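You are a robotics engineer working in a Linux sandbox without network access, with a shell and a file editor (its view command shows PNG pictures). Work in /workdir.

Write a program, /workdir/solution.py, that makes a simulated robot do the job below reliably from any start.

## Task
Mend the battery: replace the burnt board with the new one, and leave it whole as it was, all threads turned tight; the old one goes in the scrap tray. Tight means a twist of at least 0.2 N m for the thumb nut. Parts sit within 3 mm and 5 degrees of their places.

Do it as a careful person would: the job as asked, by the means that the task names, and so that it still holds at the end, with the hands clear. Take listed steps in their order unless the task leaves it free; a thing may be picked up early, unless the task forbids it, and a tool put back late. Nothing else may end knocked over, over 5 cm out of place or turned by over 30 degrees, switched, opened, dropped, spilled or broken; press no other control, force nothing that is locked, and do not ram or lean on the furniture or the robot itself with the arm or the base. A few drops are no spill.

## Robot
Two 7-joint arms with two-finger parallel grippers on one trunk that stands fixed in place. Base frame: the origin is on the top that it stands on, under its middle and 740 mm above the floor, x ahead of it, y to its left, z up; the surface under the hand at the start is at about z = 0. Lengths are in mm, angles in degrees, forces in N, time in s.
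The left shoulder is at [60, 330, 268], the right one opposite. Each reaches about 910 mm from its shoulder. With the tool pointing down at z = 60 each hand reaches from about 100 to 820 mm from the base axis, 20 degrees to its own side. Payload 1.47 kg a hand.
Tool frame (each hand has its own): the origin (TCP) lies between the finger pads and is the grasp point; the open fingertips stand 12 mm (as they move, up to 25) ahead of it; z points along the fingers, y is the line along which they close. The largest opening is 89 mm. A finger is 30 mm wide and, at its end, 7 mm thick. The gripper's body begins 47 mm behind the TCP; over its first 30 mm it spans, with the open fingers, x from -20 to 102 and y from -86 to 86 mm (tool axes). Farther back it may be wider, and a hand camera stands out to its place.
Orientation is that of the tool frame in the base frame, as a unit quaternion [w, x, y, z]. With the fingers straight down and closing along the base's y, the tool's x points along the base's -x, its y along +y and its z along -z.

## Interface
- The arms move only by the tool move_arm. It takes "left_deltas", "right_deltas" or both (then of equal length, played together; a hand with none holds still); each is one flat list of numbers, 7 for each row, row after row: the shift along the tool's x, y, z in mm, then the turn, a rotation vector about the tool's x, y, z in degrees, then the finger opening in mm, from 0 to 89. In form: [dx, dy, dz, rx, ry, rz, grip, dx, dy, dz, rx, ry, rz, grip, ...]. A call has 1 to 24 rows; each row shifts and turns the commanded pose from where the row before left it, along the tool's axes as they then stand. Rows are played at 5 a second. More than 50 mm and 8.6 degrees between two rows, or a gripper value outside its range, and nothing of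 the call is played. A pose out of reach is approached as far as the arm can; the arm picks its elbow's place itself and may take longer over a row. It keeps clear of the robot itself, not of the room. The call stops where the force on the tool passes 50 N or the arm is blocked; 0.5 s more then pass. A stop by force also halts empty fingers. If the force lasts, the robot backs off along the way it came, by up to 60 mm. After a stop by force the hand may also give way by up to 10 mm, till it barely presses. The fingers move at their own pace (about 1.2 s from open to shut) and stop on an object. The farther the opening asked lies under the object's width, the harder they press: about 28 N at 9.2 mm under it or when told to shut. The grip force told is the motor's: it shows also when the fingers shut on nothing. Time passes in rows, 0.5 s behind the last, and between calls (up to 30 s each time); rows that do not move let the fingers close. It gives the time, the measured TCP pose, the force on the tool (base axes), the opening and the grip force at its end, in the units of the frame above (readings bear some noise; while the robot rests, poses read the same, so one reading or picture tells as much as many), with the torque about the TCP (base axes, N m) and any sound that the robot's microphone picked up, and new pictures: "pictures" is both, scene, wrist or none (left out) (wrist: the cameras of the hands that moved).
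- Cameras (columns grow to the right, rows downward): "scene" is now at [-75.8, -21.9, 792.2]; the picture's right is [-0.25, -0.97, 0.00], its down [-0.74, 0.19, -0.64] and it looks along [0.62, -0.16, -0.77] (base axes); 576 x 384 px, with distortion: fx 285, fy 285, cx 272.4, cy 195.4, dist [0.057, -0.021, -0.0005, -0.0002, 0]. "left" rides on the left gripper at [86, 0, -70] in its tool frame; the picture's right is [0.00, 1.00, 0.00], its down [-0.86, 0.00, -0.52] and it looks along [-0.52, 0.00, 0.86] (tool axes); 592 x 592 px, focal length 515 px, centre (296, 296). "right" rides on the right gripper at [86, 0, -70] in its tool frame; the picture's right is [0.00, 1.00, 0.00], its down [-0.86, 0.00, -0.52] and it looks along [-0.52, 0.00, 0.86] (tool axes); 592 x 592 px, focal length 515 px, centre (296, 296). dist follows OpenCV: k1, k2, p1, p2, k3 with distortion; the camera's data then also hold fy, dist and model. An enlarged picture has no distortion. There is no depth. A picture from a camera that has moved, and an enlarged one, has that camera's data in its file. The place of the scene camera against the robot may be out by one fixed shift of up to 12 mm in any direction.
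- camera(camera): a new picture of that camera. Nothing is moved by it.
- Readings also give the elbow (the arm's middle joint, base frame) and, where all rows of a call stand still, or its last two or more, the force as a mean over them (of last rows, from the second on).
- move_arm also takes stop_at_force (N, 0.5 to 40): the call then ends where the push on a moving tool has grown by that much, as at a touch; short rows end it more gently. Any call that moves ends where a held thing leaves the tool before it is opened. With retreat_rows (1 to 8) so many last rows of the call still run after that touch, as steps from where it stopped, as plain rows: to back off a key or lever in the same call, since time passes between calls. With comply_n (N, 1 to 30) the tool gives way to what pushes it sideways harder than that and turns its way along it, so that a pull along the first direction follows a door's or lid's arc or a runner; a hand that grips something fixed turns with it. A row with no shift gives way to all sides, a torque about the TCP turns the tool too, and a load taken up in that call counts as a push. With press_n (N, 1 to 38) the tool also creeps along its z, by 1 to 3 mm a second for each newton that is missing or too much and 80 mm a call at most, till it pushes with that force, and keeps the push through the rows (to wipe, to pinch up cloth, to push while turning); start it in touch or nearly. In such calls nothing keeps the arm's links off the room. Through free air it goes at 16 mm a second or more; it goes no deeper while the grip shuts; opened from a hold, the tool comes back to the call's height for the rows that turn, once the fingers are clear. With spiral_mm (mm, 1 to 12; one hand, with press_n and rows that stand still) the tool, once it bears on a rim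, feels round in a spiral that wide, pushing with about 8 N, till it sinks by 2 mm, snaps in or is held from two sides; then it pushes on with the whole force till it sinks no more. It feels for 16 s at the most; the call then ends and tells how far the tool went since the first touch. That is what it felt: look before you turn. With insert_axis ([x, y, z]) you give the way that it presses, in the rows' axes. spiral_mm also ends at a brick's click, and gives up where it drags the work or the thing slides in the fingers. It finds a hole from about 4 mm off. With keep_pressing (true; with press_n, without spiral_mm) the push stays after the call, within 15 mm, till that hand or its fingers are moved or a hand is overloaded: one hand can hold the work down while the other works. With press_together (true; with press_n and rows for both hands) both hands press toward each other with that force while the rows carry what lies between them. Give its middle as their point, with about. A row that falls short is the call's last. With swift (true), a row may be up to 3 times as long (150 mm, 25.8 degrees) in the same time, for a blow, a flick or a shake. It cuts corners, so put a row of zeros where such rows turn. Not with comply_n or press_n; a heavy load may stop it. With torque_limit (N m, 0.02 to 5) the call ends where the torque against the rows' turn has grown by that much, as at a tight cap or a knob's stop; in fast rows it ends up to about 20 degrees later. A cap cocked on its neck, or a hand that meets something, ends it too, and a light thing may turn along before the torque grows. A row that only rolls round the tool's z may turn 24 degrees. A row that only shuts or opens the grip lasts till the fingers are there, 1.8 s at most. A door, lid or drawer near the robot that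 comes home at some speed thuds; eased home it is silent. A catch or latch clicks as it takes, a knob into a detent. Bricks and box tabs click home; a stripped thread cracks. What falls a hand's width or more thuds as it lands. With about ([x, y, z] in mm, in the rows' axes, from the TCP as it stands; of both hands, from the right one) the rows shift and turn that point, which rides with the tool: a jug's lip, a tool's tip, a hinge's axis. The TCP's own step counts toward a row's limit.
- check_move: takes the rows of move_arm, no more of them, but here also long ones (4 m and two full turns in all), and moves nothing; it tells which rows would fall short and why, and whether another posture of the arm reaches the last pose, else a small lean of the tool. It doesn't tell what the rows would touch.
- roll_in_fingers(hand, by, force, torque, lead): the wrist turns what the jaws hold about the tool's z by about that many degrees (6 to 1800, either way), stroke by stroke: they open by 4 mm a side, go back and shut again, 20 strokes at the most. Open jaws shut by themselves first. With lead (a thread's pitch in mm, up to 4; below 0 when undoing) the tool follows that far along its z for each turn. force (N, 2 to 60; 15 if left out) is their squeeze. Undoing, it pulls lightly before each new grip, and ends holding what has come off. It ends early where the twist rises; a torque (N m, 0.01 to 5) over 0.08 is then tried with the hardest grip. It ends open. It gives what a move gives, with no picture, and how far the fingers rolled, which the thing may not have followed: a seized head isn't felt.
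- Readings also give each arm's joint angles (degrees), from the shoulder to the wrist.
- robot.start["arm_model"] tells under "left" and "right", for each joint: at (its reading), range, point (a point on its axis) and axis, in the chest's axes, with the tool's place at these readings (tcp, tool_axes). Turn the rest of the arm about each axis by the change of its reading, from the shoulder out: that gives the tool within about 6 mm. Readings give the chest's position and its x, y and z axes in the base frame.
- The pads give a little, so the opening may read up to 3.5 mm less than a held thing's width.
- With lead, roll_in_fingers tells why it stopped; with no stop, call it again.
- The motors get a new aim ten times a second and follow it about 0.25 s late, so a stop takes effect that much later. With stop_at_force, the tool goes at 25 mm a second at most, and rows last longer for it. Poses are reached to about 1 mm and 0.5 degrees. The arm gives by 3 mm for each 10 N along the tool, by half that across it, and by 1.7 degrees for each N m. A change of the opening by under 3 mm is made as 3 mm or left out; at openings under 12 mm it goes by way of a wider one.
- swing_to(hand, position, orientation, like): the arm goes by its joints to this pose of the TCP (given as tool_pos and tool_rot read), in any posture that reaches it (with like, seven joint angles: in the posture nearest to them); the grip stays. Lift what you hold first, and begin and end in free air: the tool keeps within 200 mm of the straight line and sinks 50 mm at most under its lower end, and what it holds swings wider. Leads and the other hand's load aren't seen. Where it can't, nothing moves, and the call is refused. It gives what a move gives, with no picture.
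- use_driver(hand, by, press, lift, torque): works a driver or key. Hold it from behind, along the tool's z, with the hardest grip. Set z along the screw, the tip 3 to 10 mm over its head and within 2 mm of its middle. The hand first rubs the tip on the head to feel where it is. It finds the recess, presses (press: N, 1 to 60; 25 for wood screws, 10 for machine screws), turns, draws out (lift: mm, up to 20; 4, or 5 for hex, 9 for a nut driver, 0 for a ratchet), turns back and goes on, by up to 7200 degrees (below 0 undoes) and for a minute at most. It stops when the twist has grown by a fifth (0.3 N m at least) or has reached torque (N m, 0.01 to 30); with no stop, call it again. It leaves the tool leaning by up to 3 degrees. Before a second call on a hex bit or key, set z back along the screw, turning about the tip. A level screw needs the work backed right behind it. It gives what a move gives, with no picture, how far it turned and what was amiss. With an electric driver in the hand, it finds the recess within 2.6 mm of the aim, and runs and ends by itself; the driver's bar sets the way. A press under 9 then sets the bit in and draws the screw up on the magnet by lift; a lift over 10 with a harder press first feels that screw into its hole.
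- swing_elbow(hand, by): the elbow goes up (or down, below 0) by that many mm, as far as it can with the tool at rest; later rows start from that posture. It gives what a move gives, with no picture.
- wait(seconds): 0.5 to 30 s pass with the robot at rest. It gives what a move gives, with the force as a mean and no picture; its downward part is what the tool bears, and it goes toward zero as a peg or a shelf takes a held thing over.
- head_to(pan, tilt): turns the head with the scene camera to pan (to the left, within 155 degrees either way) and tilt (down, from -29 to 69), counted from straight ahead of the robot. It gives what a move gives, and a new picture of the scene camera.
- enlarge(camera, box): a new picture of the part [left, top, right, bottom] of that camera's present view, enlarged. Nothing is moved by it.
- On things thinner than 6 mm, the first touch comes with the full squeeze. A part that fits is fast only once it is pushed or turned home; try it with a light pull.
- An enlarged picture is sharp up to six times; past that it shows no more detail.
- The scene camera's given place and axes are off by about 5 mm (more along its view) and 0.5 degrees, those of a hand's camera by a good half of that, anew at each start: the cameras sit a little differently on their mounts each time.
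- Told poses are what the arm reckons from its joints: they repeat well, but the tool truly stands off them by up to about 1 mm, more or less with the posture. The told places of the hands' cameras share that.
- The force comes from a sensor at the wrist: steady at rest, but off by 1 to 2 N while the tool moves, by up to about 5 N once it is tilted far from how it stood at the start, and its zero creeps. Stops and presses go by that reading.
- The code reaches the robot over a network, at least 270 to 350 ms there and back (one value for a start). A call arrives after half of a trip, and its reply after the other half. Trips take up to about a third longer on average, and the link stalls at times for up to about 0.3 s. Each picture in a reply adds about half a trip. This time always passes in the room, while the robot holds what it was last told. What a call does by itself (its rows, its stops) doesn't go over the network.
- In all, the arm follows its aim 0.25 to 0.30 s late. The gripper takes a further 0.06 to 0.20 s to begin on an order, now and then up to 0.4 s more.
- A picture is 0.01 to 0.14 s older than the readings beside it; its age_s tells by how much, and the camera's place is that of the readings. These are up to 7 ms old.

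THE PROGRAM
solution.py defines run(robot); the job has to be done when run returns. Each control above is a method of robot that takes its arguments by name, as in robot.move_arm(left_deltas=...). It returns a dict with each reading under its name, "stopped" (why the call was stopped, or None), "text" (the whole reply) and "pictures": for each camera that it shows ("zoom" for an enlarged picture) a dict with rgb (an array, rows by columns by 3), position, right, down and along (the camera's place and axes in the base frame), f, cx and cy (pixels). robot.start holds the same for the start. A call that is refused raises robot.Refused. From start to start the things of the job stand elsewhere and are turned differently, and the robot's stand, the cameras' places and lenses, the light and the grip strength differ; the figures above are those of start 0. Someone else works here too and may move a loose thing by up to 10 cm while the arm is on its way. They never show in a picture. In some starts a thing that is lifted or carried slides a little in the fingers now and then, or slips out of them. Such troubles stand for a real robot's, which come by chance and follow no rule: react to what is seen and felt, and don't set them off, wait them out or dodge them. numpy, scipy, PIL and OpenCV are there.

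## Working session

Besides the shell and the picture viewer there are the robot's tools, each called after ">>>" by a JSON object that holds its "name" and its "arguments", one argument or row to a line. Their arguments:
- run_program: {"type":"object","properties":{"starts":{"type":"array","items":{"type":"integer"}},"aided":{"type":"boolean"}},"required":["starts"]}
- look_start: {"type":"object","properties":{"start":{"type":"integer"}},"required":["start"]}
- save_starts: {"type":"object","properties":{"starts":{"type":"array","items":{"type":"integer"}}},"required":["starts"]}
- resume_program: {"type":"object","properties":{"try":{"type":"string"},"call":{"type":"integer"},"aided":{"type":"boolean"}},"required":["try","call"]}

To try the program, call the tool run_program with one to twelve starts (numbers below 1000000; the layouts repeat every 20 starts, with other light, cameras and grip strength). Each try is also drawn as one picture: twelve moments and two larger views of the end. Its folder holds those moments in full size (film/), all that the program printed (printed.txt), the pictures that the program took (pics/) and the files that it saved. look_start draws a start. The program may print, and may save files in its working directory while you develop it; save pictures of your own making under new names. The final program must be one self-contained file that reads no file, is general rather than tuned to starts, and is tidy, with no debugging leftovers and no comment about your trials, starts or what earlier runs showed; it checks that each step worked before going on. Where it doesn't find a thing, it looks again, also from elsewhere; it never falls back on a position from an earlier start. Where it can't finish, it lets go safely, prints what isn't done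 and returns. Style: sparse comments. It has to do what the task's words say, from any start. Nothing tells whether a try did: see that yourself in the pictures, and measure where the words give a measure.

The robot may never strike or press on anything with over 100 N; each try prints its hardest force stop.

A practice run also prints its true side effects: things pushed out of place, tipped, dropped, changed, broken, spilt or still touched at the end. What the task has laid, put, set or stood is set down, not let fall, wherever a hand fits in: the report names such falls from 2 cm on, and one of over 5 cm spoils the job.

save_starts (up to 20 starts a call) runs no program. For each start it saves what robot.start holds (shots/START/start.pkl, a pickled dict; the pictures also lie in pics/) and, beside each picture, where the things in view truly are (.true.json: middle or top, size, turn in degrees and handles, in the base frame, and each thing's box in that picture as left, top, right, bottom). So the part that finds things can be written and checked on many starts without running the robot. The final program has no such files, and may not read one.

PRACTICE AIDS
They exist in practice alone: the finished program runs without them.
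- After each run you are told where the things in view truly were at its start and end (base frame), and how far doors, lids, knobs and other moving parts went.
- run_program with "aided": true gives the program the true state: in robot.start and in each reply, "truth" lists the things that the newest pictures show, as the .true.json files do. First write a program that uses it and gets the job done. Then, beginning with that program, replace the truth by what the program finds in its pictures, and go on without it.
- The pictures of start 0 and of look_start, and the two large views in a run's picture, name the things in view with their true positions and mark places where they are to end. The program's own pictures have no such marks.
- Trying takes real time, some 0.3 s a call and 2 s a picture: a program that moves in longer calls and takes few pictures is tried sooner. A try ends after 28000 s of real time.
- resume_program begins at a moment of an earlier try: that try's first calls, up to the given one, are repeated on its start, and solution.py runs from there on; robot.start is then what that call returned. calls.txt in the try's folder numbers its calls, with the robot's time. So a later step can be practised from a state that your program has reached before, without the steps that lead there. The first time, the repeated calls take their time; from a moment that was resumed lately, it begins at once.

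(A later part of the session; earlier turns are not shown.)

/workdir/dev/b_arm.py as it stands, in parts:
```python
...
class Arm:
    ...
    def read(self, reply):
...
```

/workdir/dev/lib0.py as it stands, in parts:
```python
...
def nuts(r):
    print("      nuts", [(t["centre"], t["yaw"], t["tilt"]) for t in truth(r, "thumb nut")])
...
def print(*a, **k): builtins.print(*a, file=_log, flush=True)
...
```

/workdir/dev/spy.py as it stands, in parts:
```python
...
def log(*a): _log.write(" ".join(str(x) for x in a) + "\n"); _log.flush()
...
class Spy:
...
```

>>> {"name": "resume_program", "arguments": {
  "try": "027_start144",
  "call": 76,
  "aided": true
}}

```text
start 144: the program ran to its end; ended at 223 s after 19 calls; force stops 0; side effects: none; picture: runs/028_start144/film.png
truly, at the start (base frame, mm): new board middle [43.0, 207.0, 8.0], turned -151.0 degrees; service hatch middle [260.0, -20.0, 79.0], turned -90.0 degrees; thumb nut middle [260.0, 50.0, 79.0], turned -90.0 degrees; thumb nut middle [260.0, -90.0, 79.0], turned -90.0 degrees; scrap top [268.0, -262.0, 4.0], turned -79.0 degrees; leaflet middle [565.0, -12.0, 133.0], turned -78.0 degrees; scooter pack middle [260.0, 10.0, 44.0], turned -90.0 degrees; scrap tray middle [268.0, -262.0, 15.0], turned -79.0 degrees
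truly, at the end (base frame, mm): new board middle [43.0, 207.0, 8.0], turned -151.0 degrees; service hatch middle [261.0, -21.0, 79.0], turned -90.0 degrees; thumb nut middle [261.0, -91.0, 81.0], turned -31.0 degrees; scrap top [268.0, -262.0, 4.0], turned -79.0 degrees; scooter pack middle [261.0, 9.0, 44.0], turned -90.0 degrees; scrap tray middle [268.0, -262.0, 15.0], turned -79.0 degrees; leaflet middle [565.0, -12.0, 133.0], turned -78.0 degrees
```

```bash
cd /workdir && cut -c1-330 runs/028_start144/log.txt
```

```text
#1 move_ R  t186 n12 g0.0 p[259.8,-90.6,98.7] yaw170.0 tilt0.4 q[49,-17,0,158,0,39,-120] F[-4.5,4.8,-3.4] Mz-0.02 gap25.2/22 
#2 move_ R  t187 n1 g0.0 p[260.0,-90.6,98.7] yaw170.0 tilt0.4 q[49,-17,0,158,0,39,-120] F[-2.7,2.9,0.5] Mz-0.02 gap25.2/22 
      T (scooter,[261,9,44],-90,0) (service,[261,-21,79],-90,0) (thumbn,[261,-91,80],124,0)
#3 move_ R  t190 n6 g36.0 p[261.7,-90.9,98.5] yaw50.1 tilt0.2 q[31,-18,20,158,10,39,-8] F[0.2,0.3,0.6] Mz0.01 gap36.4/0 
#4 move_ R  t192 n1 g0.0 p[261.2,-90.4,98.4] yaw50.3 tilt0.3 q[31,-18,20,158,10,39,-8] F[-1.9,1.7,0.5] Mz0.03 gap25.2/22 
#5 move_ R  t193 n1 g0.0 p[261.2,-90.4,98.4] yaw52.1 tilt0.3 q[31,-18,19,158,10,39,-9] F[-0.5,3.0,0.3] Mz-0.02 gap25.2/21 
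      T (thumbn,[261,-91,80],126,0)
#6 move_ R  t194 n1 g0.0 p[261.2,-90.4,98.4] yaw54.1 tilt0.3 q[31,-18,19,158,9,39,-11] F[-0.7,3.2,0.3] Mz-0.02 gap25.2/22 
      T (thumbn,[261,-91,80],128,0)
#7 move_ R  t195 n1 g0.0 p[261.1,-90.6,98.5] yaw56.1 tilt0.2 q[32,-18,19,158,9,39,-13] F[-0.6,3.0,0.4] Mz-0.02 gap25.2/22 
      T (thumbn,[261,-91,80],130,0)
#8 move_ R  t196 n1 g0.0 p[261.1,-90.6,98.5] yaw58.0 tilt0.2 q[32,-18,18,158,9,39,-15] F[-0.5,3.2,0.2] Mz-0.02 gap25.2/22 
      T (thumbn,[261,-91,80],132,0)
#9 move_ R  t198 n1 g0.0 p[261.1,-90.6,98.5] yaw60.0 tilt0.2 q[32,-18,18,158,9,39,-17] F[-0.5,3.3,0.0] Mz-0.02 gap25.2/22 
      T (thumbn,[261,-91,80],134,0)
#10 move_ R  t199 n1 g0.0 p[261.1,-90.6,98.5] yaw62.0 tilt0.2 q[33,-18,18,158,9,39,-19] F[-0.6,3.3,0.4] Mz-0.02 gap25.2/22 
      T (thumbn,[261,-91,80],136,0)
#11 move_ R  t200 n1 g0.0 p[261.1,-90.6,98.6] yaw64.0 tilt0.3 q[33,-18,17,158,9,39,-21] F[-0.9,3.2,0.2] Mz-0.03 gap25.2/22 
      T (thumbn,[261,-91,80],138,0)
#12 move_ R  t201 n1 g0.0 p[261.1,-90.5,98.6] yaw66.0 tilt0.1 q[33,-18,17,158,8,39,-22] F[-1.0,3.2,0.3] Mz-0.02 gap25.2/22 
      T (thumbn,[261,-91,80],140,0)
#13 move_ R  t202 n1 g0.0 p[261.1,-90.5,98.6] yaw68.0 tilt0.2 q[33,-18,17,158,8,39,-24] F[-0.9,3.5,0.3] Mz0.01 gap25.2/22 
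      T (thumbn,[261,-91,80],142,0)
#14 move_ R  t203 n1 g0.0 p[261.1,-90.5,98.6] yaw70.2 tilt0.2 q[34,-18,16,158,8,39,-26] F[-0.5,3.4,0.2] Mz-0.02 gap25.2/22 
      T (thumbn,[261,-91,80],144,0)
#15 move_ R  t204 n1 g0.0 p[261.1,-90.5,98.6] yaw72.3 tilt0.2 q[34,-18,16,158,8,39,-28] F[-0.8,2.9,0.4] Mz-0.02 gap25.2/22 
      T (thumbn,[261,-91,80],147,0)
#16 move_ R  t205 n1 g0.0 p[261.1,-90.5,98.6] yaw73.9 tilt0.2 q[34,-18,16,158,8,39,-30] F[-0.6,2.8,0.2] Mz-0.02 gap25.2/22 
      T (thumbn,[261,-91,80],148,0)
#17 move_ R  t207 n1 g36.0 p[261.2,-91.5,98.5] yaw74.4 tilt0.2 q[34,-18,15,158,8,39,-30] F[0.0,0.1,0.4] Mz0.00 gap36.4/0 
      T (thumbn,[261,-91,80],149,0)
#18 roll_ R {'by': -90, 'force': 60, 'torque': 2.0, 'lead': -1} t215 n0 g p[261.3,-90.9,98.9] yaw164.4 tilt0.3 q[48,-17,1,158,0,39,-115] F[0.1,0.2,0.2] Mz0.00 gap38.4/0 fingers rolled: -90.0 / strokes: 2
      T (thumbn,[261,-91,80],-121,0)
#19 roll_ R {'by': -90, 'force': 60, 'torque': 2.0, 'lead': -1} t223 n0 g p[260.8,-91.2,99.0] yaw-105.5 tilt0.1 q[106,-32,-59,156,-38,47,-175] F[0.0,0.2,0.0] Mz0.00 gap38.4/0 fingers rolled: -90.0 / strokes: 2
      T (thumbn,[261,-91,81],-31,0)
```

```bash
cd /workdir && cat > dev/p10.py <<'EOF'

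def run(robot):
    robot = Spy(robot)
    log([(t["name"], t.get("centre"), t.get("yaw")) for t in robot.truth if "nut" in t["name"]])
    def mv(rows, **k): return robot.move_arm(right_deltas=[float(v) for r in rows for v in r], **k)
    Z0 = [0, 0, 0, 0, 0, 0]
    mv([[0, 0, 2.6, 0, 0, 0, 0]])
    mv([Z0 + [36]] + [[0, 0, 0, 0, 0, 23.9, 36]] * 5)
    mv([Z0 + [0]])
    for k in range(16): mv([[0, 0, 0, 0, 0, -2, 0]])
    mv([Z0 + [36]])
    robot.roll_in_fingers(hand="right", by=-90, force=60, torque=2.0, lead=-1)
    robot.roll_in_fingers(hand="right", by=-90, force=60, torque=2.0, lead=-1)
EOF
cat dev/a_geom.py dev/spy.py dev/p10.py > solution.py
```

```text
(no output)
```

>>> {"name": "resume_program", "arguments": {
  "try": "027_start144",
  "call": 78,
  "aided": true
}}

```text
start 144: the program ran to its end; ended at 241 s after 22 calls; force stops 0; side effects: none; picture: runs/029_start144/film.png
truly, at the start (base frame, mm): new board middle [43.0, 207.0, 8.0], turned -151.0 degrees; service hatch middle [260.0, -20.0, 79.0], turned -90.0 degrees; thumb nut middle [260.0, 50.0, 79.0], turned -90.0 degrees; thumb nut middle [260.0, -90.0, 79.0], turned -90.0 degrees; scrap top [268.0, -262.0, 4.0], turned -79.0 degrees; leaflet middle [565.0, -12.0, 133.0], turned -78.0 degrees; scooter pack middle [260.0, 10.0, 44.0], turned -90.0 degrees; scrap tray middle [268.0, -262.0, 15.0], turned -79.0 degrees
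truly, at the end (base frame, mm): new board middle [43.0, 207.0, 8.0], turned -151.0 degrees; service hatch middle [261.0, -21.0, 78.0], turned -90.0 degrees; thumb nut middle [260.0, -90.0, 79.0], turned -161.0 degrees; scrap top [268.0, -262.0, 4.0], turned -79.0 degrees; scooter pack middle [260.0, 10.0, 44.0], turned -90.0 degrees; scrap tray middle [268.0, -262.0, 15.0], turned -79.0 degrees; leaflet middle [565.0, -12.0, 133.0], turned -78.0 degrees
```

```bash
cd /workdir && cut -c1-330 runs/029_start144/log.txt
```

```text
[('thumb nut', [260.0, -90.0, 79.0], -163.0)]
#1 move_ R  t194 n1 g0.0 p[261.6,-90.9,99.8] yaw169.9 tilt0.2 q[49,-17,0,158,0,39,-120] F[-0.2,-0.1,0.5] Mz0.11 gap25.8/22 
#2 move_ R  t197 n6 g36.0 p[261.7,-91.2,99.5] yaw50.1 tilt0.1 q[31,-18,20,158,10,39,-7] F[-0.2,0.0,0.3] Mz0.00 gap36.0/0 
#3 move_ R  t198 n1 g0.0 p[260.8,-90.1,99.5] yaw50.4 tilt0.1 q[31,-18,20,158,10,39,-8] F[-3.5,2.8,0.6] Mz-0.02 gap25.8/22 
#4 move_ R  t199 n1 g0.0 p[261.0,-89.9,99.5] yaw52.0 tilt0.3 q[31,-18,19,158,10,39,-9] F[-2.9,3.7,0.2] Mz-0.06 gap25.8/23 
#5 move_ R  t201 n1 g0.0 p[260.7,-90.1,99.5] yaw54.1 tilt0.3 q[31,-18,19,158,10,39,-11] F[-3.0,3.2,0.4] Mz-0.05 gap25.5/21 
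#6 move_ R  t202 n1 g0.0 p[260.7,-90.0,99.5] yaw56.2 tilt0.2 q[32,-18,19,158,9,39,-13] F[-3.4,3.8,0.6] Mz-0.03 gap25.5/22 
#7 move_ R  t203 n1 g0.0 p[260.7,-90.2,99.5] yaw58.3 tilt0.3 q[32,-18,18,158,9,39,-15] F[-3.3,3.3,0.5] Mz0.01 gap25.5/22 
#8 move_ R  t204 n1 g0.0 p[260.7,-90.0,99.5] yaw60.3 tilt0.1 q[32,-18,18,158,9,39,-17] F[-3.3,3.8,0.3] Mz-0.12 gap25.2/22 
#9 move_ R  t205 n1 g0.0 p[260.8,-90.0,99.5] yaw61.8 tilt0.2 q[33,-18,18,158,9,39,-18] F[-3.5,4.0,0.3] Mz-0.18 gap25.2/22 
#10 move_ R  t206 n1 g0.0 p[260.8,-89.9,99.5] yaw63.8 tilt0.3 q[33,-18,17,158,9,39,-20] F[-3.8,3.8,0.4] Mz-0.23 gap25.2/22 
#11 move_ R  t207 n1 g0.0 p[260.8,-89.8,99.5] yaw65.8 tilt0.1 q[33,-18,17,158,8,39,-22] F[-3.9,3.5,0.6] Mz-0.25 gap25.5/22 
#12 move_ R  t208 n1 g0.0 p[260.8,-89.9,99.5] yaw67.6 tilt0.3 q[34,-18,17,158,8,39,-24] F[-3.5,4.0,0.2] Mz-0.21 gap25.5/22 
      T (thumbn,[260,-90,79],-162,0)
#13 move_ R  t210 n1 g0.0 p[260.6,-90.0,99.5] yaw69.8 tilt0.1 q[34,-18,16,158,8,39,-26] F[-3.7,4.1,0.3] Mz-0.15 gap25.5/22 
#14 move_ R  t211 n1 g0.0 p[260.5,-90.3,99.5] yaw71.7 tilt0.2 q[34,-18,16,158,8,39,-27] F[-3.6,2.7,0.9] Mz-0.13 gap25.5/22 
#15 move_ R  t212 n1 g0.0 p[260.4,-90.8,99.7] yaw73.7 tilt0.3 q[34,-18,16,158,8,39,-30] F[-3.4,2.6,1.0] Mz-0.16 gap25.8/22 
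#16 move_ R  t213 n1 g0.0 p[260.3,-91.2,99.7] yaw75.9 tilt0.4 q[35,-18,15,158,8,39,-32] F[-2.8,1.3,1.4] Mz-0.10 gap25.8/21 
#17 move_ R  t214 n1 g0.0 p[260.4,-90.9,99.7] yaw78.0 tilt0.3 q[35,-18,15,158,7,39,-34] F[-3.5,1.7,1.0] Mz-0.12 gap25.8/22 
#18 move_ R  t215 n1 g0.0 p[260.4,-91.1,99.5] yaw80.2 tilt0.3 q[35,-18,14,158,7,39,-36] F[-2.8,1.3,1.2] Mz-0.08 gap25.8/22 
#19 move_ R  t216 n1 g0.0 p[260.4,-90.8,99.5] yaw82.1 tilt0.2 q[36,-18,14,158,7,39,-37] F[-2.8,1.1,1.1] Mz-0.09 gap25.8/22 
#20 move_ R  t218 n1 g36.0 p[260.9,-91.7,98.9] yaw82.1 tilt0.2 q[36,-18,14,158,7,39,-37] F[-0.1,0.3,0.2] Mz0.01 gap36.0/0 
#21 roll_ R {'by': -90, 'force': 60, 'torque': 2.0, 'lead': -1} t226 n0 g p[260.8,-90.6,99.4] yaw172.3 tilt0.2 q[50,-17,0,158,0,39,-122] F[-0.1,0.1,0.3] Mz0.01 gap39.1/0 fingers rolled: -90.0 / strokes: 2
      T (thumbn,[260,-90,79],-161,0)
#22 roll_ R {'by': -90, 'force': 60, 'torque': 2.0, 'lead': -1} t241 n0 g p[260.1,-90.8,99.8] yaw-157.9 tilt0.2 q[54,-18,-4,158,-2,39,-150] F[-0.1,0.1,0.1] Mz0.01 gap39.1/0 fingers rolled: -90.0 / strokes: 2
```

```bash
cd /workdir && cat > tmp/jumps.py <<'EOF'
import re,glob,collections
import numpy as np
firsts=[];others=[];odd=[]
for f in sorted(glob.glob('runs/0[12]*/log.txt')):
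    if int(f[5:8])<17 or int(f[5:8])>27: continue
    L=open(f).read().split('\n'); nuts={}; phase=''; 
    i=0
    while i<len(L):
        l=L[i]
        if l.startswith('=='): phase=l; cnt=0
        m=re.match(r'#(\d+) move_ (\w) +t\d+ n(\d+) g([\d.]+) p\[([-\d.]+),([-\d.]+),([-\d.]+)\].*Mz([-\d.]+) gap([\d.]+)/(\d+)',l)
        new={}
        if i+1<len(L) and L[i+1].startswith('      T'):
            for t in re.finditer(r'\(thumbn,\[(-?\d+),(-?\d+),(-?\d+)\],(-?\d+),(\d+)\)',L[i+1]):
                x,y,z,yaw,tilt=map(int,t.groups()); new[(round(x/30),round(y/30))]=(x,y,z,yaw)
        if m and 'take off a thumb' in phase and int(m[3])>=8 and 95<float(m[7])<112 and float(m[9])<27:
            px,py=float(m[5]),float(m[6])
            cur=[v for v in new.values() if abs(v[0]-px)<8 and abs(v[1]-py)<8]
            old=[v for v in nuts.values() if abs(v[0]-px)<8 and abs(v[1]-py)<8]
            if cur:
                if cnt==0:
                    y0=-90 if abs(px-260)<8 or abs(px-160)<8 else 0
                    firsts.append((f[5:-8],m[1],int(m[3]),(cur[0][3]-y0)%360,cur[0][2],m[8],m[9],m[10]))
                else:
                    d=(cur[0][3]-last)%360; others.append(d)
                    if min(abs(d-k) for k in (239,191,143))>8: odd.append((f[5:-8],m[1],cnt,d,cur[0][2],m[8],m[9]))
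                last=cur[0][3]
            cnt+=1
        nuts.update(new); i+=1
print(len(firsts), sorted(collections.Counter((a[2],a[3]//5*5) for a in firsts).items()))
for a in firsts:
    if not 205<=a[3]<=242: print(a)
print(len(others)); 
for a in odd: print(a)
print(collections.Counter((a[6]) for a in firsts), sorted(float(a[5]) for a in firsts)[:8])
EOF
python3 tmp/jumps.py
```

```text
95 [((10, 185), 1), ((12, 45), 1), ((12, 55), 1), ((12, 215), 7), ((12, 220), 28), ((12, 225), 16), ((12, 230), 16), ((12, 235), 23), ((12, 240), 1), ((12, 285), 1)]
('024_start106', '25', 12, 47, 80, '-0.01', '25.2', '29')
('024_start106', '55', 12, 59, 80, '-0.03', '25.5', '28')
('027_start137', '129', 10, 186, 80, '-0.01', '25.2', '28')
('027_start144', '77', 12, 287, 79, '-0.10', '25.8', '22')
906
('018_start14', '55', 10, 265, 77, '0.00', '25.2')
('018_start5', '40', 10, 116, 77, '0.00', '25.6')
('018_start5', '68', 10, 124, 77, '-0.01', '25.6')
('020_start10', '40', 10, 117, 77, '0.01', '25.2')
('020_start10', '69', 10, 123, 77, '0.01', '25.7')
('020_start7', '81', 10, 32, 78, '-0.01', '25.6')
('020_start7', '109', 10, 129, 78, '-0.01', '26.0')
('021_start101', '55', 10, 254, 78, '-0.01', '25.5')
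('021_start101', '84', 10, 83, 77, '-0.01', '25.2')
('021_start107', '81', 10, 277, 74, '-0.01', '25.2')
('021_start107', '111', 10, 116, 77, '-0.01', '25.6')
('021_start108', '55', 10, 271, 78, '-0.03', '25.3')
('021_start111', '70', 10, 348, 78, '0.01', '25.5')
('021_start112', '126', 10, 94, 82, '-0.01', '25.5')
('021_start113', '55', 10, 270, 77, '0.00', '25.2')
('021_start115', '55', 10, 272, 78, '-0.01', '25.7')
('021_start116', '39', 10, 118, 75, '-0.01', '25.3')
('021_start116', '85', 10, 303, 77, '-0.01', '25.6')
('021_start118', '96', 10, 357, 78, '0.00', '25.6')
('021_start119', '55', 10, 265, 77, '0.01', '25.2')
('021_start119', '84', 10, 8, 77, '0.00', '25.2')
('024_start102', '85', 10, 286, 78, '0.00', '25.5')
('024_start112', '114', 10, 287, 75, '-0.02', '25.2')
('024_start118', '100', 10, 357, 77, '0.00', '25.6')
('025_start100', '40', 10, 117, 76, '0.01', '25.6')
('026_start101', '65', 10, 164, 78, '-0.01', '25.5')
('026_start101', '96', 10, 83, 79, '0.00', '25.5')
('026_start103', '58', 10, 272, 77, '0.00', '25.2')
('026_start105', '40', 10, 117, 76, '0.01', '25.2')
('026_start105', '70', 10, 124, 76, '0.00', '25.2')
('026_start107', '87', 10, 277, 75, '0.00', '25.2')
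('026_start107', '117', 10, 116, 76, '-0.01', '25.2')
('026_start108', '58', 10, 272, 77, '-0.02', '25.5')
('026_start109', '40', 10, 117, 76, '0.02', '25.6')
('026_start109', '70', 10, 303, 77, '0.01', '25.6')
('026_start110', '40', 10, 117, 76, '0.00', '25.5')
('026_start110', '69', 10, 124, 77, '0.00', '25.2')
('026_start113', '59', 10, 265, 77, '-0.01', '25.2')
('027_start114', '58', 10, 266, 78, '0.00', '25.5')
('027_start114', '86', 10, 275, 77, '0.01', '25.5')
('027_start115', '59', 10, 271, 77, '0.00', '25.7')
('027_start115', '90', 10, 287, 76, '-0.01', '25.7')
('027_start116', '40', 10, 117, 76, '0.00', '25.6')
('027_start117', '103', 10, 311, 77, '0.00', '25.9')
('027_start119', '58', 10, 269, 77, '0.00', '25.2')
('027_start127', '87', 10, 123, 76, '0.01', '25.7')
('027_start127', '115', 10, 312, 77, '0.01', '25.2')
('027_start131', '72', 10, 347, 77, '0.00', '25.6')
('027_start131', '111', 10, 13, 88, '-0.01', '25.6')
('027_start137', '144', 12, 267, 78, '0.00', '26.0')
('027_start144', '60', 10, 90, 76, '0.02', '25.2')
('027_start144', '78', 1, 0, 79, '-0.07', '25.8')
('027_start144', '81', 4, 1, 79, '-0.08', '25.8')
('027_start144', '85', 8, 1, 79, '-0.08', '25.8')
('027_start144', '87', 10, 0, 79, '-0.03', '25.8')
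('027_start144', '90', 13, 1, 79, '-0.13', '25.8')
('027_start144', '94', 17, 1, 79, '-0.07', '25.8')
('027_start161', '61', 10, 78, 80, '0.01', '25.2')
Counter({'25.2': 69, '25.3': 9, '25.1': 8, '25.7': 2, '25.4': 1, '25.6': 1, '24.9': 1, '25.5': 1, '24.8': 1, '25.9': 1, '25.8': 1}) [-0.1, -0.05, -0.04, -0.04, -0.04, -0.04, -0.04, -0.03]
```

```bash
cd /workdir && cat > dev/p10.py <<'EOF'

def run(robot):
    robot = Spy(robot)
    def mv(rows, **k): return robot.move_arm(right_deltas=[float(v) for r in rows for v in r], **k)
    Z0 = [0, 0, 0, 0, 0, 0]
    mv([[0, 0, 2.6, 0, 0, 0, 0]])
    mv([Z0 + [36]] + [[0, 0, 0, 0, 0, 23.9, 36]] * 8)
    mv([Z0 + [0]])
    for k in range(16):
        r = mv([[0, 0, 0, 0, 0, -2, 0]])
        if r["right_moment"][2] < -0.21: break
    for k in range(8):
        r = robot.wait(seconds=10)
        if r["right_moment"][2] > -0.21: mv([[0, 0, 0, 0, 0, -2, 0]])
    log("fast")
    for k in range(3):
        mv([Z0 + [36]] + [[0, 0, 0, 0, 0, 23.9, 36]] * (1 if k == 0 else 6) + [Z0 + [0]])
        mv([[0, 0, 0, 0, 0, -23.9, 0]] * 6)
    log("swift")
    for k in range(3):
        mv([Z0 + [36]] + [[0, 0, 0, 0, 0, 23.9, 36]] * 6 + [Z0 + [0]])
        mv([[0, 0, 0, 0, 0, -23.9, 0], [0, 0, 0, 0, 0, 0, 0]] * 6, swift=True)
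    log("side load")
    for dy in (5, -5):
        mv([Z0 + [36]] + [[0, 0, 0, 0, 0, 23.9, 36]] * 2 + [Z0 + [0]])
        mv([[0, dy, 0, 0, 0, 0, 0]])
        for k in range(12): mv([[0, 0, 0, 0, 0, -3, 0]], about=[0, -dy, 0])
        mv([[0, -dy, 0, 0, 0, 0, 0]])
    log("tilt")
    for ry in (8,):
        mv([Z0 + [36]] + [[0, 0, 0, 0, 0, 23.9, 36]] * 2 + [Z0 + [0]])
        mv([[0, 0, 0, 3, 0, 0, 0]], about=[0, 0, 19])
        for k in range(12): mv([[0, 0, 0, 0, 0, -3, 0]])
    mv([Z0 + [36]])
EOF
cat dev/a_geom.py dev/spy.py dev/p10.py > solution.py
```

```text
(no output)
```

>>> {"name": "resume_program", "arguments": {
  "try": "027_start144",
  "call": 78,
  "aided": true
}}

```text
start 144: the program ran to its end; ended at 407 s after 90 calls; force stops 0; side effects: none; picture: runs/030_start144/film.png
truly, at the start (base frame, mm): new board middle [43.0, 207.0, 8.0], turned -151.0 degrees; service hatch middle [260.0, -20.0, 79.0], turned -90.0 degrees; thumb nut middle [260.0, 50.0, 79.0], turned -90.0 degrees; thumb nut middle [260.0, -90.0, 79.0], turned -90.0 degrees; scrap top [268.0, -262.0, 4.0], turned -79.0 degrees; leaflet middle [565.0, -12.0, 133.0], turned -78.0 degrees; scooter pack middle [260.0, 10.0, 44.0], turned -90.0 degrees; scrap tray middle [268.0, -262.0, 15.0], turned -79.0 degrees
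truly, at the end (base frame, mm): new board middle [43.0, 207.0, 8.0], turned -151.0 degrees; service hatch middle [261.0, -21.0, 78.0], turned -90.0 degrees; thumb nut middle [260.0, -91.0, 79.0], turned -154.0 degrees; scrap top [268.0, -262.0, 4.0], turned -79.0 degrees; scooter pack middle [260.0, 9.0, 44.0], turned -90.0 degrees; scrap tray middle [268.0, -262.0, 15.0], turned -79.0 degrees; leaflet middle [565.0, -12.0, 133.0], turned -78.0 degrees
```

```bash
cd /workdir && sed 's/ q\[[^]]*\]//' runs/030_start144/log.txt | cut -c1-200
```

```text
#1 move_ R  t194 n1 g0.0 p[261.6,-90.9,99.8] yaw169.9 tilt0.2 F[-0.2,-0.1,0.5] Mz0.11 gap25.8/22 
#2 move_ R  t197 n9 g36.0 p[261.7,-91.7,99.4] yaw-21.6 tilt0.1 F[0.2,0.4,0.3] Mz0.01 gap36.0/0 
#3 move_ R  t199 n1 g0.0 p[261.5,-91.3,99.0] yaw-21.4 tilt0.1 F[0.2,1.4,0.2] Mz-0.07 gap25.5/22 
#4 move_ R  t200 n1 g0.0 p[261.6,-91.3,99.0] yaw-19.7 tilt0.2 F[0.5,0.8,0.5] Mz-0.20 gap25.5/22 
#5 move_ R  t201 n1 g0.0 p[261.7,-91.3,99.0] yaw-17.9 tilt0.1 F[0.3,1.0,0.2] Mz-0.13 gap25.8/22 
#6 move_ R  t202 n1 g0.0 p[261.8,-91.3,99.0] yaw-15.9 tilt0.1 F[0.1,0.5,0.4] Mz-0.17 gap25.8/22 
#7 move_ R  t204 n1 g0.0 p[262.0,-91.3,99.0] yaw-13.8 tilt0.1 F[0.4,0.5,0.3] Mz-0.12 gap25.8/22 
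#8 move_ R  t205 n1 g0.0 p[262.0,-91.2,99.0] yaw-11.8 tilt0.1 F[0.1,0.7,0.5] Mz-0.08 gap25.8/22 
#9 move_ R  t206 n1 g0.0 p[261.4,-90.8,99.2] yaw-9.6 tilt0.2 F[2.7,0.2,0.3] Mz-0.06 gap25.8/22 
#10 move_ R  t207 n1 g0.0 p[261.3,-90.7,99.2] yaw-7.6 tilt0.2 F[-0.4,0.2,0.6] Mz-0.06 gap25.8/22 
#11 move_ R  t208 n1 g0.0 p[261.7,-90.8,99.1] yaw-5.6 tilt0.3 F[0.1,2.9,0.2] Mz-0.07 gap25.5/22 
#12 move_ R  t209 n1 g0.0 p[262.0,-90.8,98.8] yaw-3.7 tilt0.4 F[-0.2,3.3,0.1] Mz-0.02 gap25.5/22 
#13 move_ R  t210 n1 g0.0 p[261.6,-90.6,98.8] yaw-1.5 tilt0.4 F[0.4,3.4,0.4] Mz-0.01 gap25.5/22 
#14 move_ R  t211 n1 g0.0 p[261.6,-90.6,98.7] yaw0.3 tilt0.4 F[-1.1,2.9,0.2] Mz-0.13 gap25.2/22 
#15 move_ R  t212 n1 g0.0 p[261.6,-90.5,98.7] yaw2.2 tilt0.2 F[-0.5,3.6,0.3] Mz-0.18 gap25.2/22 
      T (thumbn,[260,-90,79],-162,0)
#16 move_ R  t214 n1 g0.0 p[261.9,-90.5,98.6] yaw3.9 tilt0.4 F[-0.4,3.7,0.3] Mz-0.19 gap25.2/22 
#17 move_ R  t215 n1 g0.0 p[261.6,-90.5,98.6] yaw5.8 tilt0.3 F[2.0,4.6,0.1] Mz-0.24 gap25.2/22 
#18 wait R {'seconds': 10} t226 n0 g p[261.6,-90.6,98.8] yaw6.2 tilt0.4 F[1.4,4.3,0.2] Mz0.01 gap25.2/22 
#19 move_ R  t227 n1 g0.0 p[261.4,-90.5,98.7] yaw7.8 tilt0.2 F[-1.3,4.9,0.4] Mz-0.32 gap25.5/22 
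      T (thumbn,[260,-90,79],-161,0)
#20 wait R {'seconds': 10} t238 n0 g p[261.5,-90.6,98.7] yaw8.3 tilt0.4 F[-0.4,3.8,0.4] Mz-0.19 gap25.5/22 
#21 move_ R  t239 n1 g0.0 p[261.2,-90.5,98.6] yaw9.9 tilt0.1 F[-1.1,4.5,0.1] Mz-0.21 gap25.5/22 
#22 wait R {'seconds': 10} t250 n0 g p[261.2,-90.6,98.5] yaw10.3 tilt0.3 F[-0.2,3.9,0.1] Mz-0.13 gap25.5/22 
      T (thumbn,[260,-90,79],-160,0)
#23 move_ R  t251 n1 g0.0 p[261.2,-90.5,98.4] yaw12.1 tilt0.3 F[0.0,4.2,0.3] Mz-0.18 gap25.5/22 
#24 wait R {'seconds': 10} t262 n0 g p[261.2,-90.5,98.3] yaw12.4 tilt0.2 F[0.0,4.3,0.2] Mz-0.07 gap25.5/22 
      T (thumbn,[260,-91,79],-160,0)
#25 move_ R  t263 n1 g0.0 p[261.2,-90.6,98.1] yaw14.2 tilt0.3 F[0.1,4.3,0.2] Mz-0.18 gap25.5/22 
      T (scooter,[260,9,44],-90,0)
#26 wait R {'seconds': 10} t274 n0 g p[261.2,-90.6,98.0] yaw14.5 tilt0.3 F[0.2,4.4,0.2] Mz0.02 gap25.5/22 
      T (thumbn,[260,-91,79],-159,0)
#27 move_ R  t275 n1 g0.0 p[261.2,-90.6,97.9] yaw16.1 tilt0.4 F[-0.1,4.6,0.1] Mz-0.19 gap25.5/22 
#28 wait R {'seconds': 10} t286 n0 g p[261.2,-90.6,97.8] yaw16.3 tilt0.4 F[0.1,4.6,0.2] Mz-0.01 gap25.5/22 
#29 move_ R  t287 n1 g0.0 p[261.2,-90.5,97.7] yaw18.1 tilt0.3 F[-0.7,4.6,0.2] Mz-0.14 gap25.8/22 
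#30 wait R {'seconds': 10} t298 n0 g p[261.1,-90.4,97.7] yaw18.4 tilt0.3 F[-0.5,4.6,0.3] Mz-0.12 gap25.8/22 
#31 move_ R  t299 n1 g0.0 p[261.1,-90.5,97.6] yaw20.2 tilt0.4 F[0.4,5.8,0.0] Mz-0.13 gap25.8/21 
#32 wait R {'seconds': 10} t310 n0 g p[261.0,-90.5,97.6] yaw20.5 tilt0.3 F[0.2,5.5,0.3] Mz0.08 gap25.8/22 
#33 move_ R  t311 n1 g0.0 p[260.8,-90.6,97.6] yaw22.4 tilt0.4 F[0.0,5.0,0.1] Mz-0.11 gap25.8/22 
fast
#34 move_ R  t314 n3 g0.0 p[261.6,-90.7,99.8] yaw-1.4 tilt0.3 F[-0.3,3.2,0.5] Mz-0.03 gap25.5/22 
#35 move_ R  t316 n6 g0.0 p[261.3,-91.3,99.1] yaw142.1 tilt0.2 F[0.0,-1.1,0.5] Mz-0.08 gap25.8/22 
#36 move_ R  t320 n8 g0.0 p[261.1,-90.9,99.5] yaw-1.1 tilt0.3 F[-0.1,3.1,0.5] Mz0.07 gap25.5/22 
#37 move_ R  t322 n6 g0.0 p[261.5,-91.4,99.2] yaw141.8 tilt0.2 F[0.6,-2.0,1.1] Mz-0.07 gap25.8/22 
#38 move_ R  t326 n8 g0.0 p[261.3,-90.9,99.1] yaw-1.1 tilt0.1 F[-1.0,2.9,0.5] Mz0.04 gap25.5/22 
#39 move_ R  t328 n6 g0.0 p[260.9,-91.3,99.0] yaw142.2 tilt0.3 F[-1.0,1.5,0.4] Mz-0.03 gap25.8/22 
      T (thumbn,[260,-91,79],-158,0)
swift
#40 move_ R  t332 n8 g0.0 p[261.3,-90.8,99.5] yaw-1.5 tilt0.1 F[-0.1,3.0,0.5] Mz-0.04 gap25.5/22 
#41 move_ R {'swift': True} t335 n12 g0.0 p[261.6,-91.6,99.3] yaw141.9 tilt0.1 F[0.1,-1.7,0.8] Mz-0.07 gap25.8/22 
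#42 move_ R  t339 n8 g0.0 p[261.2,-90.6,98.7] yaw-1.6 tilt0.2 F[-0.4,2.8,0.3] Mz-0.04 gap25.5/22 
#43 move_ R {'swift': True} t342 n12 g0.0 p[261.6,-91.5,97.9] yaw142.1 tilt0.1 F[-0.8,-1.1,0.2] Mz-0.04 gap25.8/22 
#44 move_ R  t346 n8 g0.0 p[261.4,-90.8,99.3] yaw-1.3 tilt0.3 F[-0.2,2.6,0.7] Mz0.06 gap25.5/22 
#45 move_ R {'swift': True} t349 n12 g0.0 p[261.5,-91.7,98.9] yaw142.1 tilt0.2 F[-1.4,-1.6,1.0] Mz-0.09 gap25.8/22 
side load
#46 move_ R  t352 n4 g0.0 p[260.4,-91.8,98.6] yaw94.2 tilt0.4 F[-2.7,1.5,0.4] Mz0.08 gap25.2/22 
#47 move_ R  t353 n1 g0.0 p[261.1,-91.7,98.6] yaw94.6 tilt0.8 F[-13.6,0.5,3.3] Mz0.08 gap25.2/22 
      T (scooter,[260,10,44],-90,0) (thumbn,[261,-90,79],-157,0)
#48 move_ R {'about': [0, -5, 0]} t354 n1 g0.0 p[261.1,-91.4,98.4] yaw97.1 tilt0.8 F[-12.2,1.3,2.1] Mz-0.08 gap25.2/22 
#49 move_ R {'about': [0, -5, 0]} t355 n1 g0.0 p[261.2,-91.0,98.1] yaw100.1 tilt0.9 F[-12.2,0.8,2.6] Mz-0.23 gap25.2/22 
#50 move_ R {'about': [0, -5, 0]} t356 n1 g0.0 p[261.1,-90.8,98.0] yaw103.1 tilt0.7 F[-12.0,2.3,2.3] Mz-0.21 gap25.5/22 
#51 move_ R {'about': [0, -5, 0]} t357 n1 g0.0 p[261.1,-90.8,97.7] yaw106.1 tilt0.7 F[-12.6,0.6,2.4] Mz-0.19 gap25.5/22 
#52 move_ R {'about': [0, -5, 0]} t358 n1 g0.0 p[261.0,-90.7,97.5] yaw109.0 tilt0.6 F[-11.9,0.4,0.4] Mz-0.16 gap25.5/22 
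#53 move_ R {'about': [0, -5, 0]} t360 n1 g0.0 p[261.1,-90.8,97.5] yaw112.0 tilt0.8 F[-11.4,-2.1,1.8] Mz-0.12 gap25.8/22 
      T (service,[261,-21,79],-90,0)
#54 move_ R {'about': [0, -5, 0]} t361 n1 g0.0 p[261.1,-90.8,97.4] yaw115.0 tilt0.6 F[-11.4,-2.4,1.8] Mz-0.11 gap25.8/22 
#55 move_ R {'about': [0, -5, 0]} t362 n1 g0.0 p[261.2,-90.9,97.4] yaw118.2 tilt0.6 F[-11.3,-1.7,1.3] Mz-0.08 gap25.5/22 
#56 move_ R {'about': [0, -5, 0]} t363 n1 g0.0 p[261.3,-91.1,97.4] yaw121.0 tilt0.5 F[-8.8,-2.2,0.4] Mz-0.04 gap25.5/22 
      T (service,[261,-21,78],-90,0)
#57 move_ R {'about': [0, -5, 0]} t364 n1 g0.0 p[261.1,-90.6,97.4] yaw124.1 tilt0.6 F[-8.6,-4.7,1.6] Mz0.01 gap25.5/22 
      T (service,[261,-21,79],-90,0)
#58 move_ R {'about': [0, -5, 0]} t365 n1 g0.0 p[261.0,-90.5,97.4] yaw127.0 tilt0.5 F[-8.8,-4.9,1.8] Mz-0.10 gap25.2/22 
      T (service,[261,-21,78],-90,0)
#59 move_ R {'about': [0, -5, 0]} t366 n1 g0.0 p[260.6,-90.2,97.1] yaw129.8 tilt0.5 F[-9.6,-3.7,1.7] Mz-0.21 gap25.2/22 
      T (thumbn,[261,-90,79],-156,0)
#60 move_ R  t368 n1 g0.0 p[260.5,-90.4,97.2] yaw129.9 tilt0.1 F[-1.8,5.1,0.4] Mz-0.07 gap25.2/22 
#61 move_ R  t371 n4 g0.0 p[260.7,-91.4,99.7] yaw82.6 tilt0.1 F[-2.4,1.1,0.5] Mz-0.07 gap25.8/22 
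#62 move_ R  t372 n1 g0.0 p[259.5,-91.3,99.7] yaw82.3 tilt0.4 F[8.0,-0.6,0.3] Mz0.00 gap25.8/21 
      T (scooter,[260,9,44],-90,0) (service,[260,-21,78],-90,0) (thumbn,[259,-91,79],-157,0)
#63 move_ R {'about': [0, 5, 0]} t373 n1 g0.0 p[259.5,-91.6,99.8] yaw84.9 tilt0.3 F[8.5,-4.4,0.3] Mz-0.03 gap25.8/22 
#64 move_ R {'about': [0, 5, 0]} t374 n1 g0.0 p[259.5,-91.5,99.9] yaw88.1 tilt0.3 F[8.7,-1.0,0.2] Mz-0.07 gap25.8/22 
#65 move_ R {'about': [0, 5, 0]} t375 n1 g0.0 p[259.6,-91.5,100.0] yaw90.8 tilt0.4 F[7.9,-1.8,0.2] Mz-0.06 gap25.5/22 
#66 move_ R {'about': [0, 5, 0]} t376 n1 g0.0 p[259.6,-91.5,99.9] yaw94.3 tilt0.4 F[7.6,-1.2,0.6] Mz-0.01 gap25.5/22 
#67 move_ R {'about': [0, 5, 0]} t377 n1 g0.0 p[259.7,-91.4,99.9] yaw96.9 tilt0.5 F[7.4,-1.2,0.4] Mz-0.11 gap25.2/22 
      T (thumbn,[259,-91,79],-156,0)
#68 move_ R {'about': [0, 5, 0]} t378 n1 g0.0 p[259.7,-92.1,99.8] yaw99.7 tilt0.5 F[7.6,-1.8,0.5] Mz-0.21 gap25.2/21 
      T (scooter,[260,10,44],-90,0) (thumbn,[259,-90,79],-156,0)
#69 move_ R {'about': [0, 5, 0]} t380 n1 g0.0 p[259.8,-92.1,99.8] yaw102.7 tilt0.3 F[8.1,-1.1,0.4] Mz-0.25 gap25.5/22 
#70 move_ R {'about': [0, 5, 0]} t381 n1 g0.0 p[259.9,-92.4,99.8] yaw105.7 tilt0.5 F[7.2,-1.1,0.2] Mz-0.20 gap25.5/22 
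#71 move_ R {'about': [0, 5, 0]} t382 n1 g0.0 p[260.1,-92.6,99.8] yaw108.7 tilt0.3 F[7.4,0.8,0.3] Mz-0.18 gap25.8/22 
#72 move_ R {'about': [0, 5, 0]} t383 n1 g0.0 p[260.1,-92.4,99.9] yaw111.9 tilt0.5 F[8.0,0.3,0.2] Mz-0.16 gap25.8/22 
#73 move_ R {'about': [0, 5, 0]} t384 n1 g0.0 p[260.1,-92.1,100.0] yaw114.8 tilt0.5 F[8.1,1.0,0.2] Mz-0.10 gap25.8/22 
#74 move_ R {'about': [0, 5, 0]} t385 n1 g0.0 p[260.4,-92.5,100.1] yaw117.7 tilt0.7 F[7.6,2.8,0.3] Mz-0.10 gap25.8/22 
#75 move_ R  t387 n1 g0.0 p[260.6,-92.2,100.0] yaw118.4 tilt0.1 F[-3.4,-2.6,4.6] Mz-0.02 gap25.8/22 
tilt
#76 move_ R  t390 n4 g0.0 p[260.4,-90.9,99.3] yaw70.8 tilt0.3 F[-4.1,1.7,1.0] Mz-0.05 gap25.2/22 
      T (scooter,[260,9,44],-90,0) (service,[261,-21,78],-90,0) (thumbn,[260,-91,79],-155,0)
#77 move_ R {'about': [0, 0, 19]} t391 n1 g0.0 p[260.9,-90.9,98.7] yaw70.8 tilt2.9 F[-4.9,4.2,0.3] Mz-0.05 gap25.5/22 
#78 move_ R  t392 n1 g0.0 p[260.8,-91.2,98.6] yaw73.2 tilt2.9 F[-2.4,4.4,0.5] Mz-0.24 gap25.5/22 
#79 move_ R  t393 n1 g0.0 p[260.9,-91.5,98.6] yaw76.2 tilt3.0 F[-2.0,0.8,0.3] Mz-0.21 gap25.8/22 
#80 move_ R  t395 n1 g0.0 p[260.9,-91.9,98.5] yaw79.2 tilt3.0 F[-2.4,1.3,0.3] Mz-0.19 gap25.8/22 
#81 move_ R  t396 n1 g0.0 p[261.0,-92.4,98.3] yaw82.3 tilt3.0 F[-2.4,1.2,0.5] Mz-0.16 gap26.5/22 
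#82 move_ R  t397 n1 g0.0 p[261.1,-92.3,98.1] yaw85.4 tilt2.9 F[-2.6,-0.9,0.4] Mz-0.12 gap26.5/22 
#83 move_ R  t398 n1 g0.0 p[261.1,-92.1,98.1] yaw88.4 tilt2.9 F[-2.9,1.4,0.6] Mz-0.10 gap26.5/21 
      T (service,[261,-21,79],-90,0)
#84 move_ R  t399 n1 g0.0 p[261.2,-92.5,98.1] yaw91.4 tilt2.8 F[-2.7,-1.9,0.6] Mz-0.07 gap25.8/22 
#85 move_ R  t400 n1 g0.0 p[261.3,-92.4,98.1] yaw94.4 tilt2.8 F[-3.2,-1.6,0.6] Mz-0.06 gap25.8/22 
#86 move_ R  t402 n1 g0.0 p[261.3,-92.3,98.2] yaw97.4 tilt2.7 F[-3.0,-1.3,0.3] Mz-0.02 gap25.5/22 
#87 move_ R  t403 n1 g0.0 p[261.2,-91.6,98.3] yaw100.5 tilt2.5 F[-3.7,1.3,0.4] Mz-0.13 gap25.2/22 
      T (service,[261,-21,78],-90,0)
#88 move_ R  t404 n1 g0.0 p[261.2,-91.4,98.3] yaw103.5 tilt2.8 F[-3.8,1.2,0.4] Mz-0.23 gap25.5/22 
      T (thumbn,[260,-91,79],-154,0)
#89 move_ R  t405 n1 g0.0 p[261.2,-91.3,98.3] yaw106.1 tilt2.8 F[-3.1,1.3,0.6] Mz-0.20 gap25.8/22 
#90 move_ R  t406 n1 g36.0 p[262.4,-91.1,99.1] yaw106.6 tilt3.0 F[0.0,0.0,0.6] Mz0.01 gap35.7/0 
```

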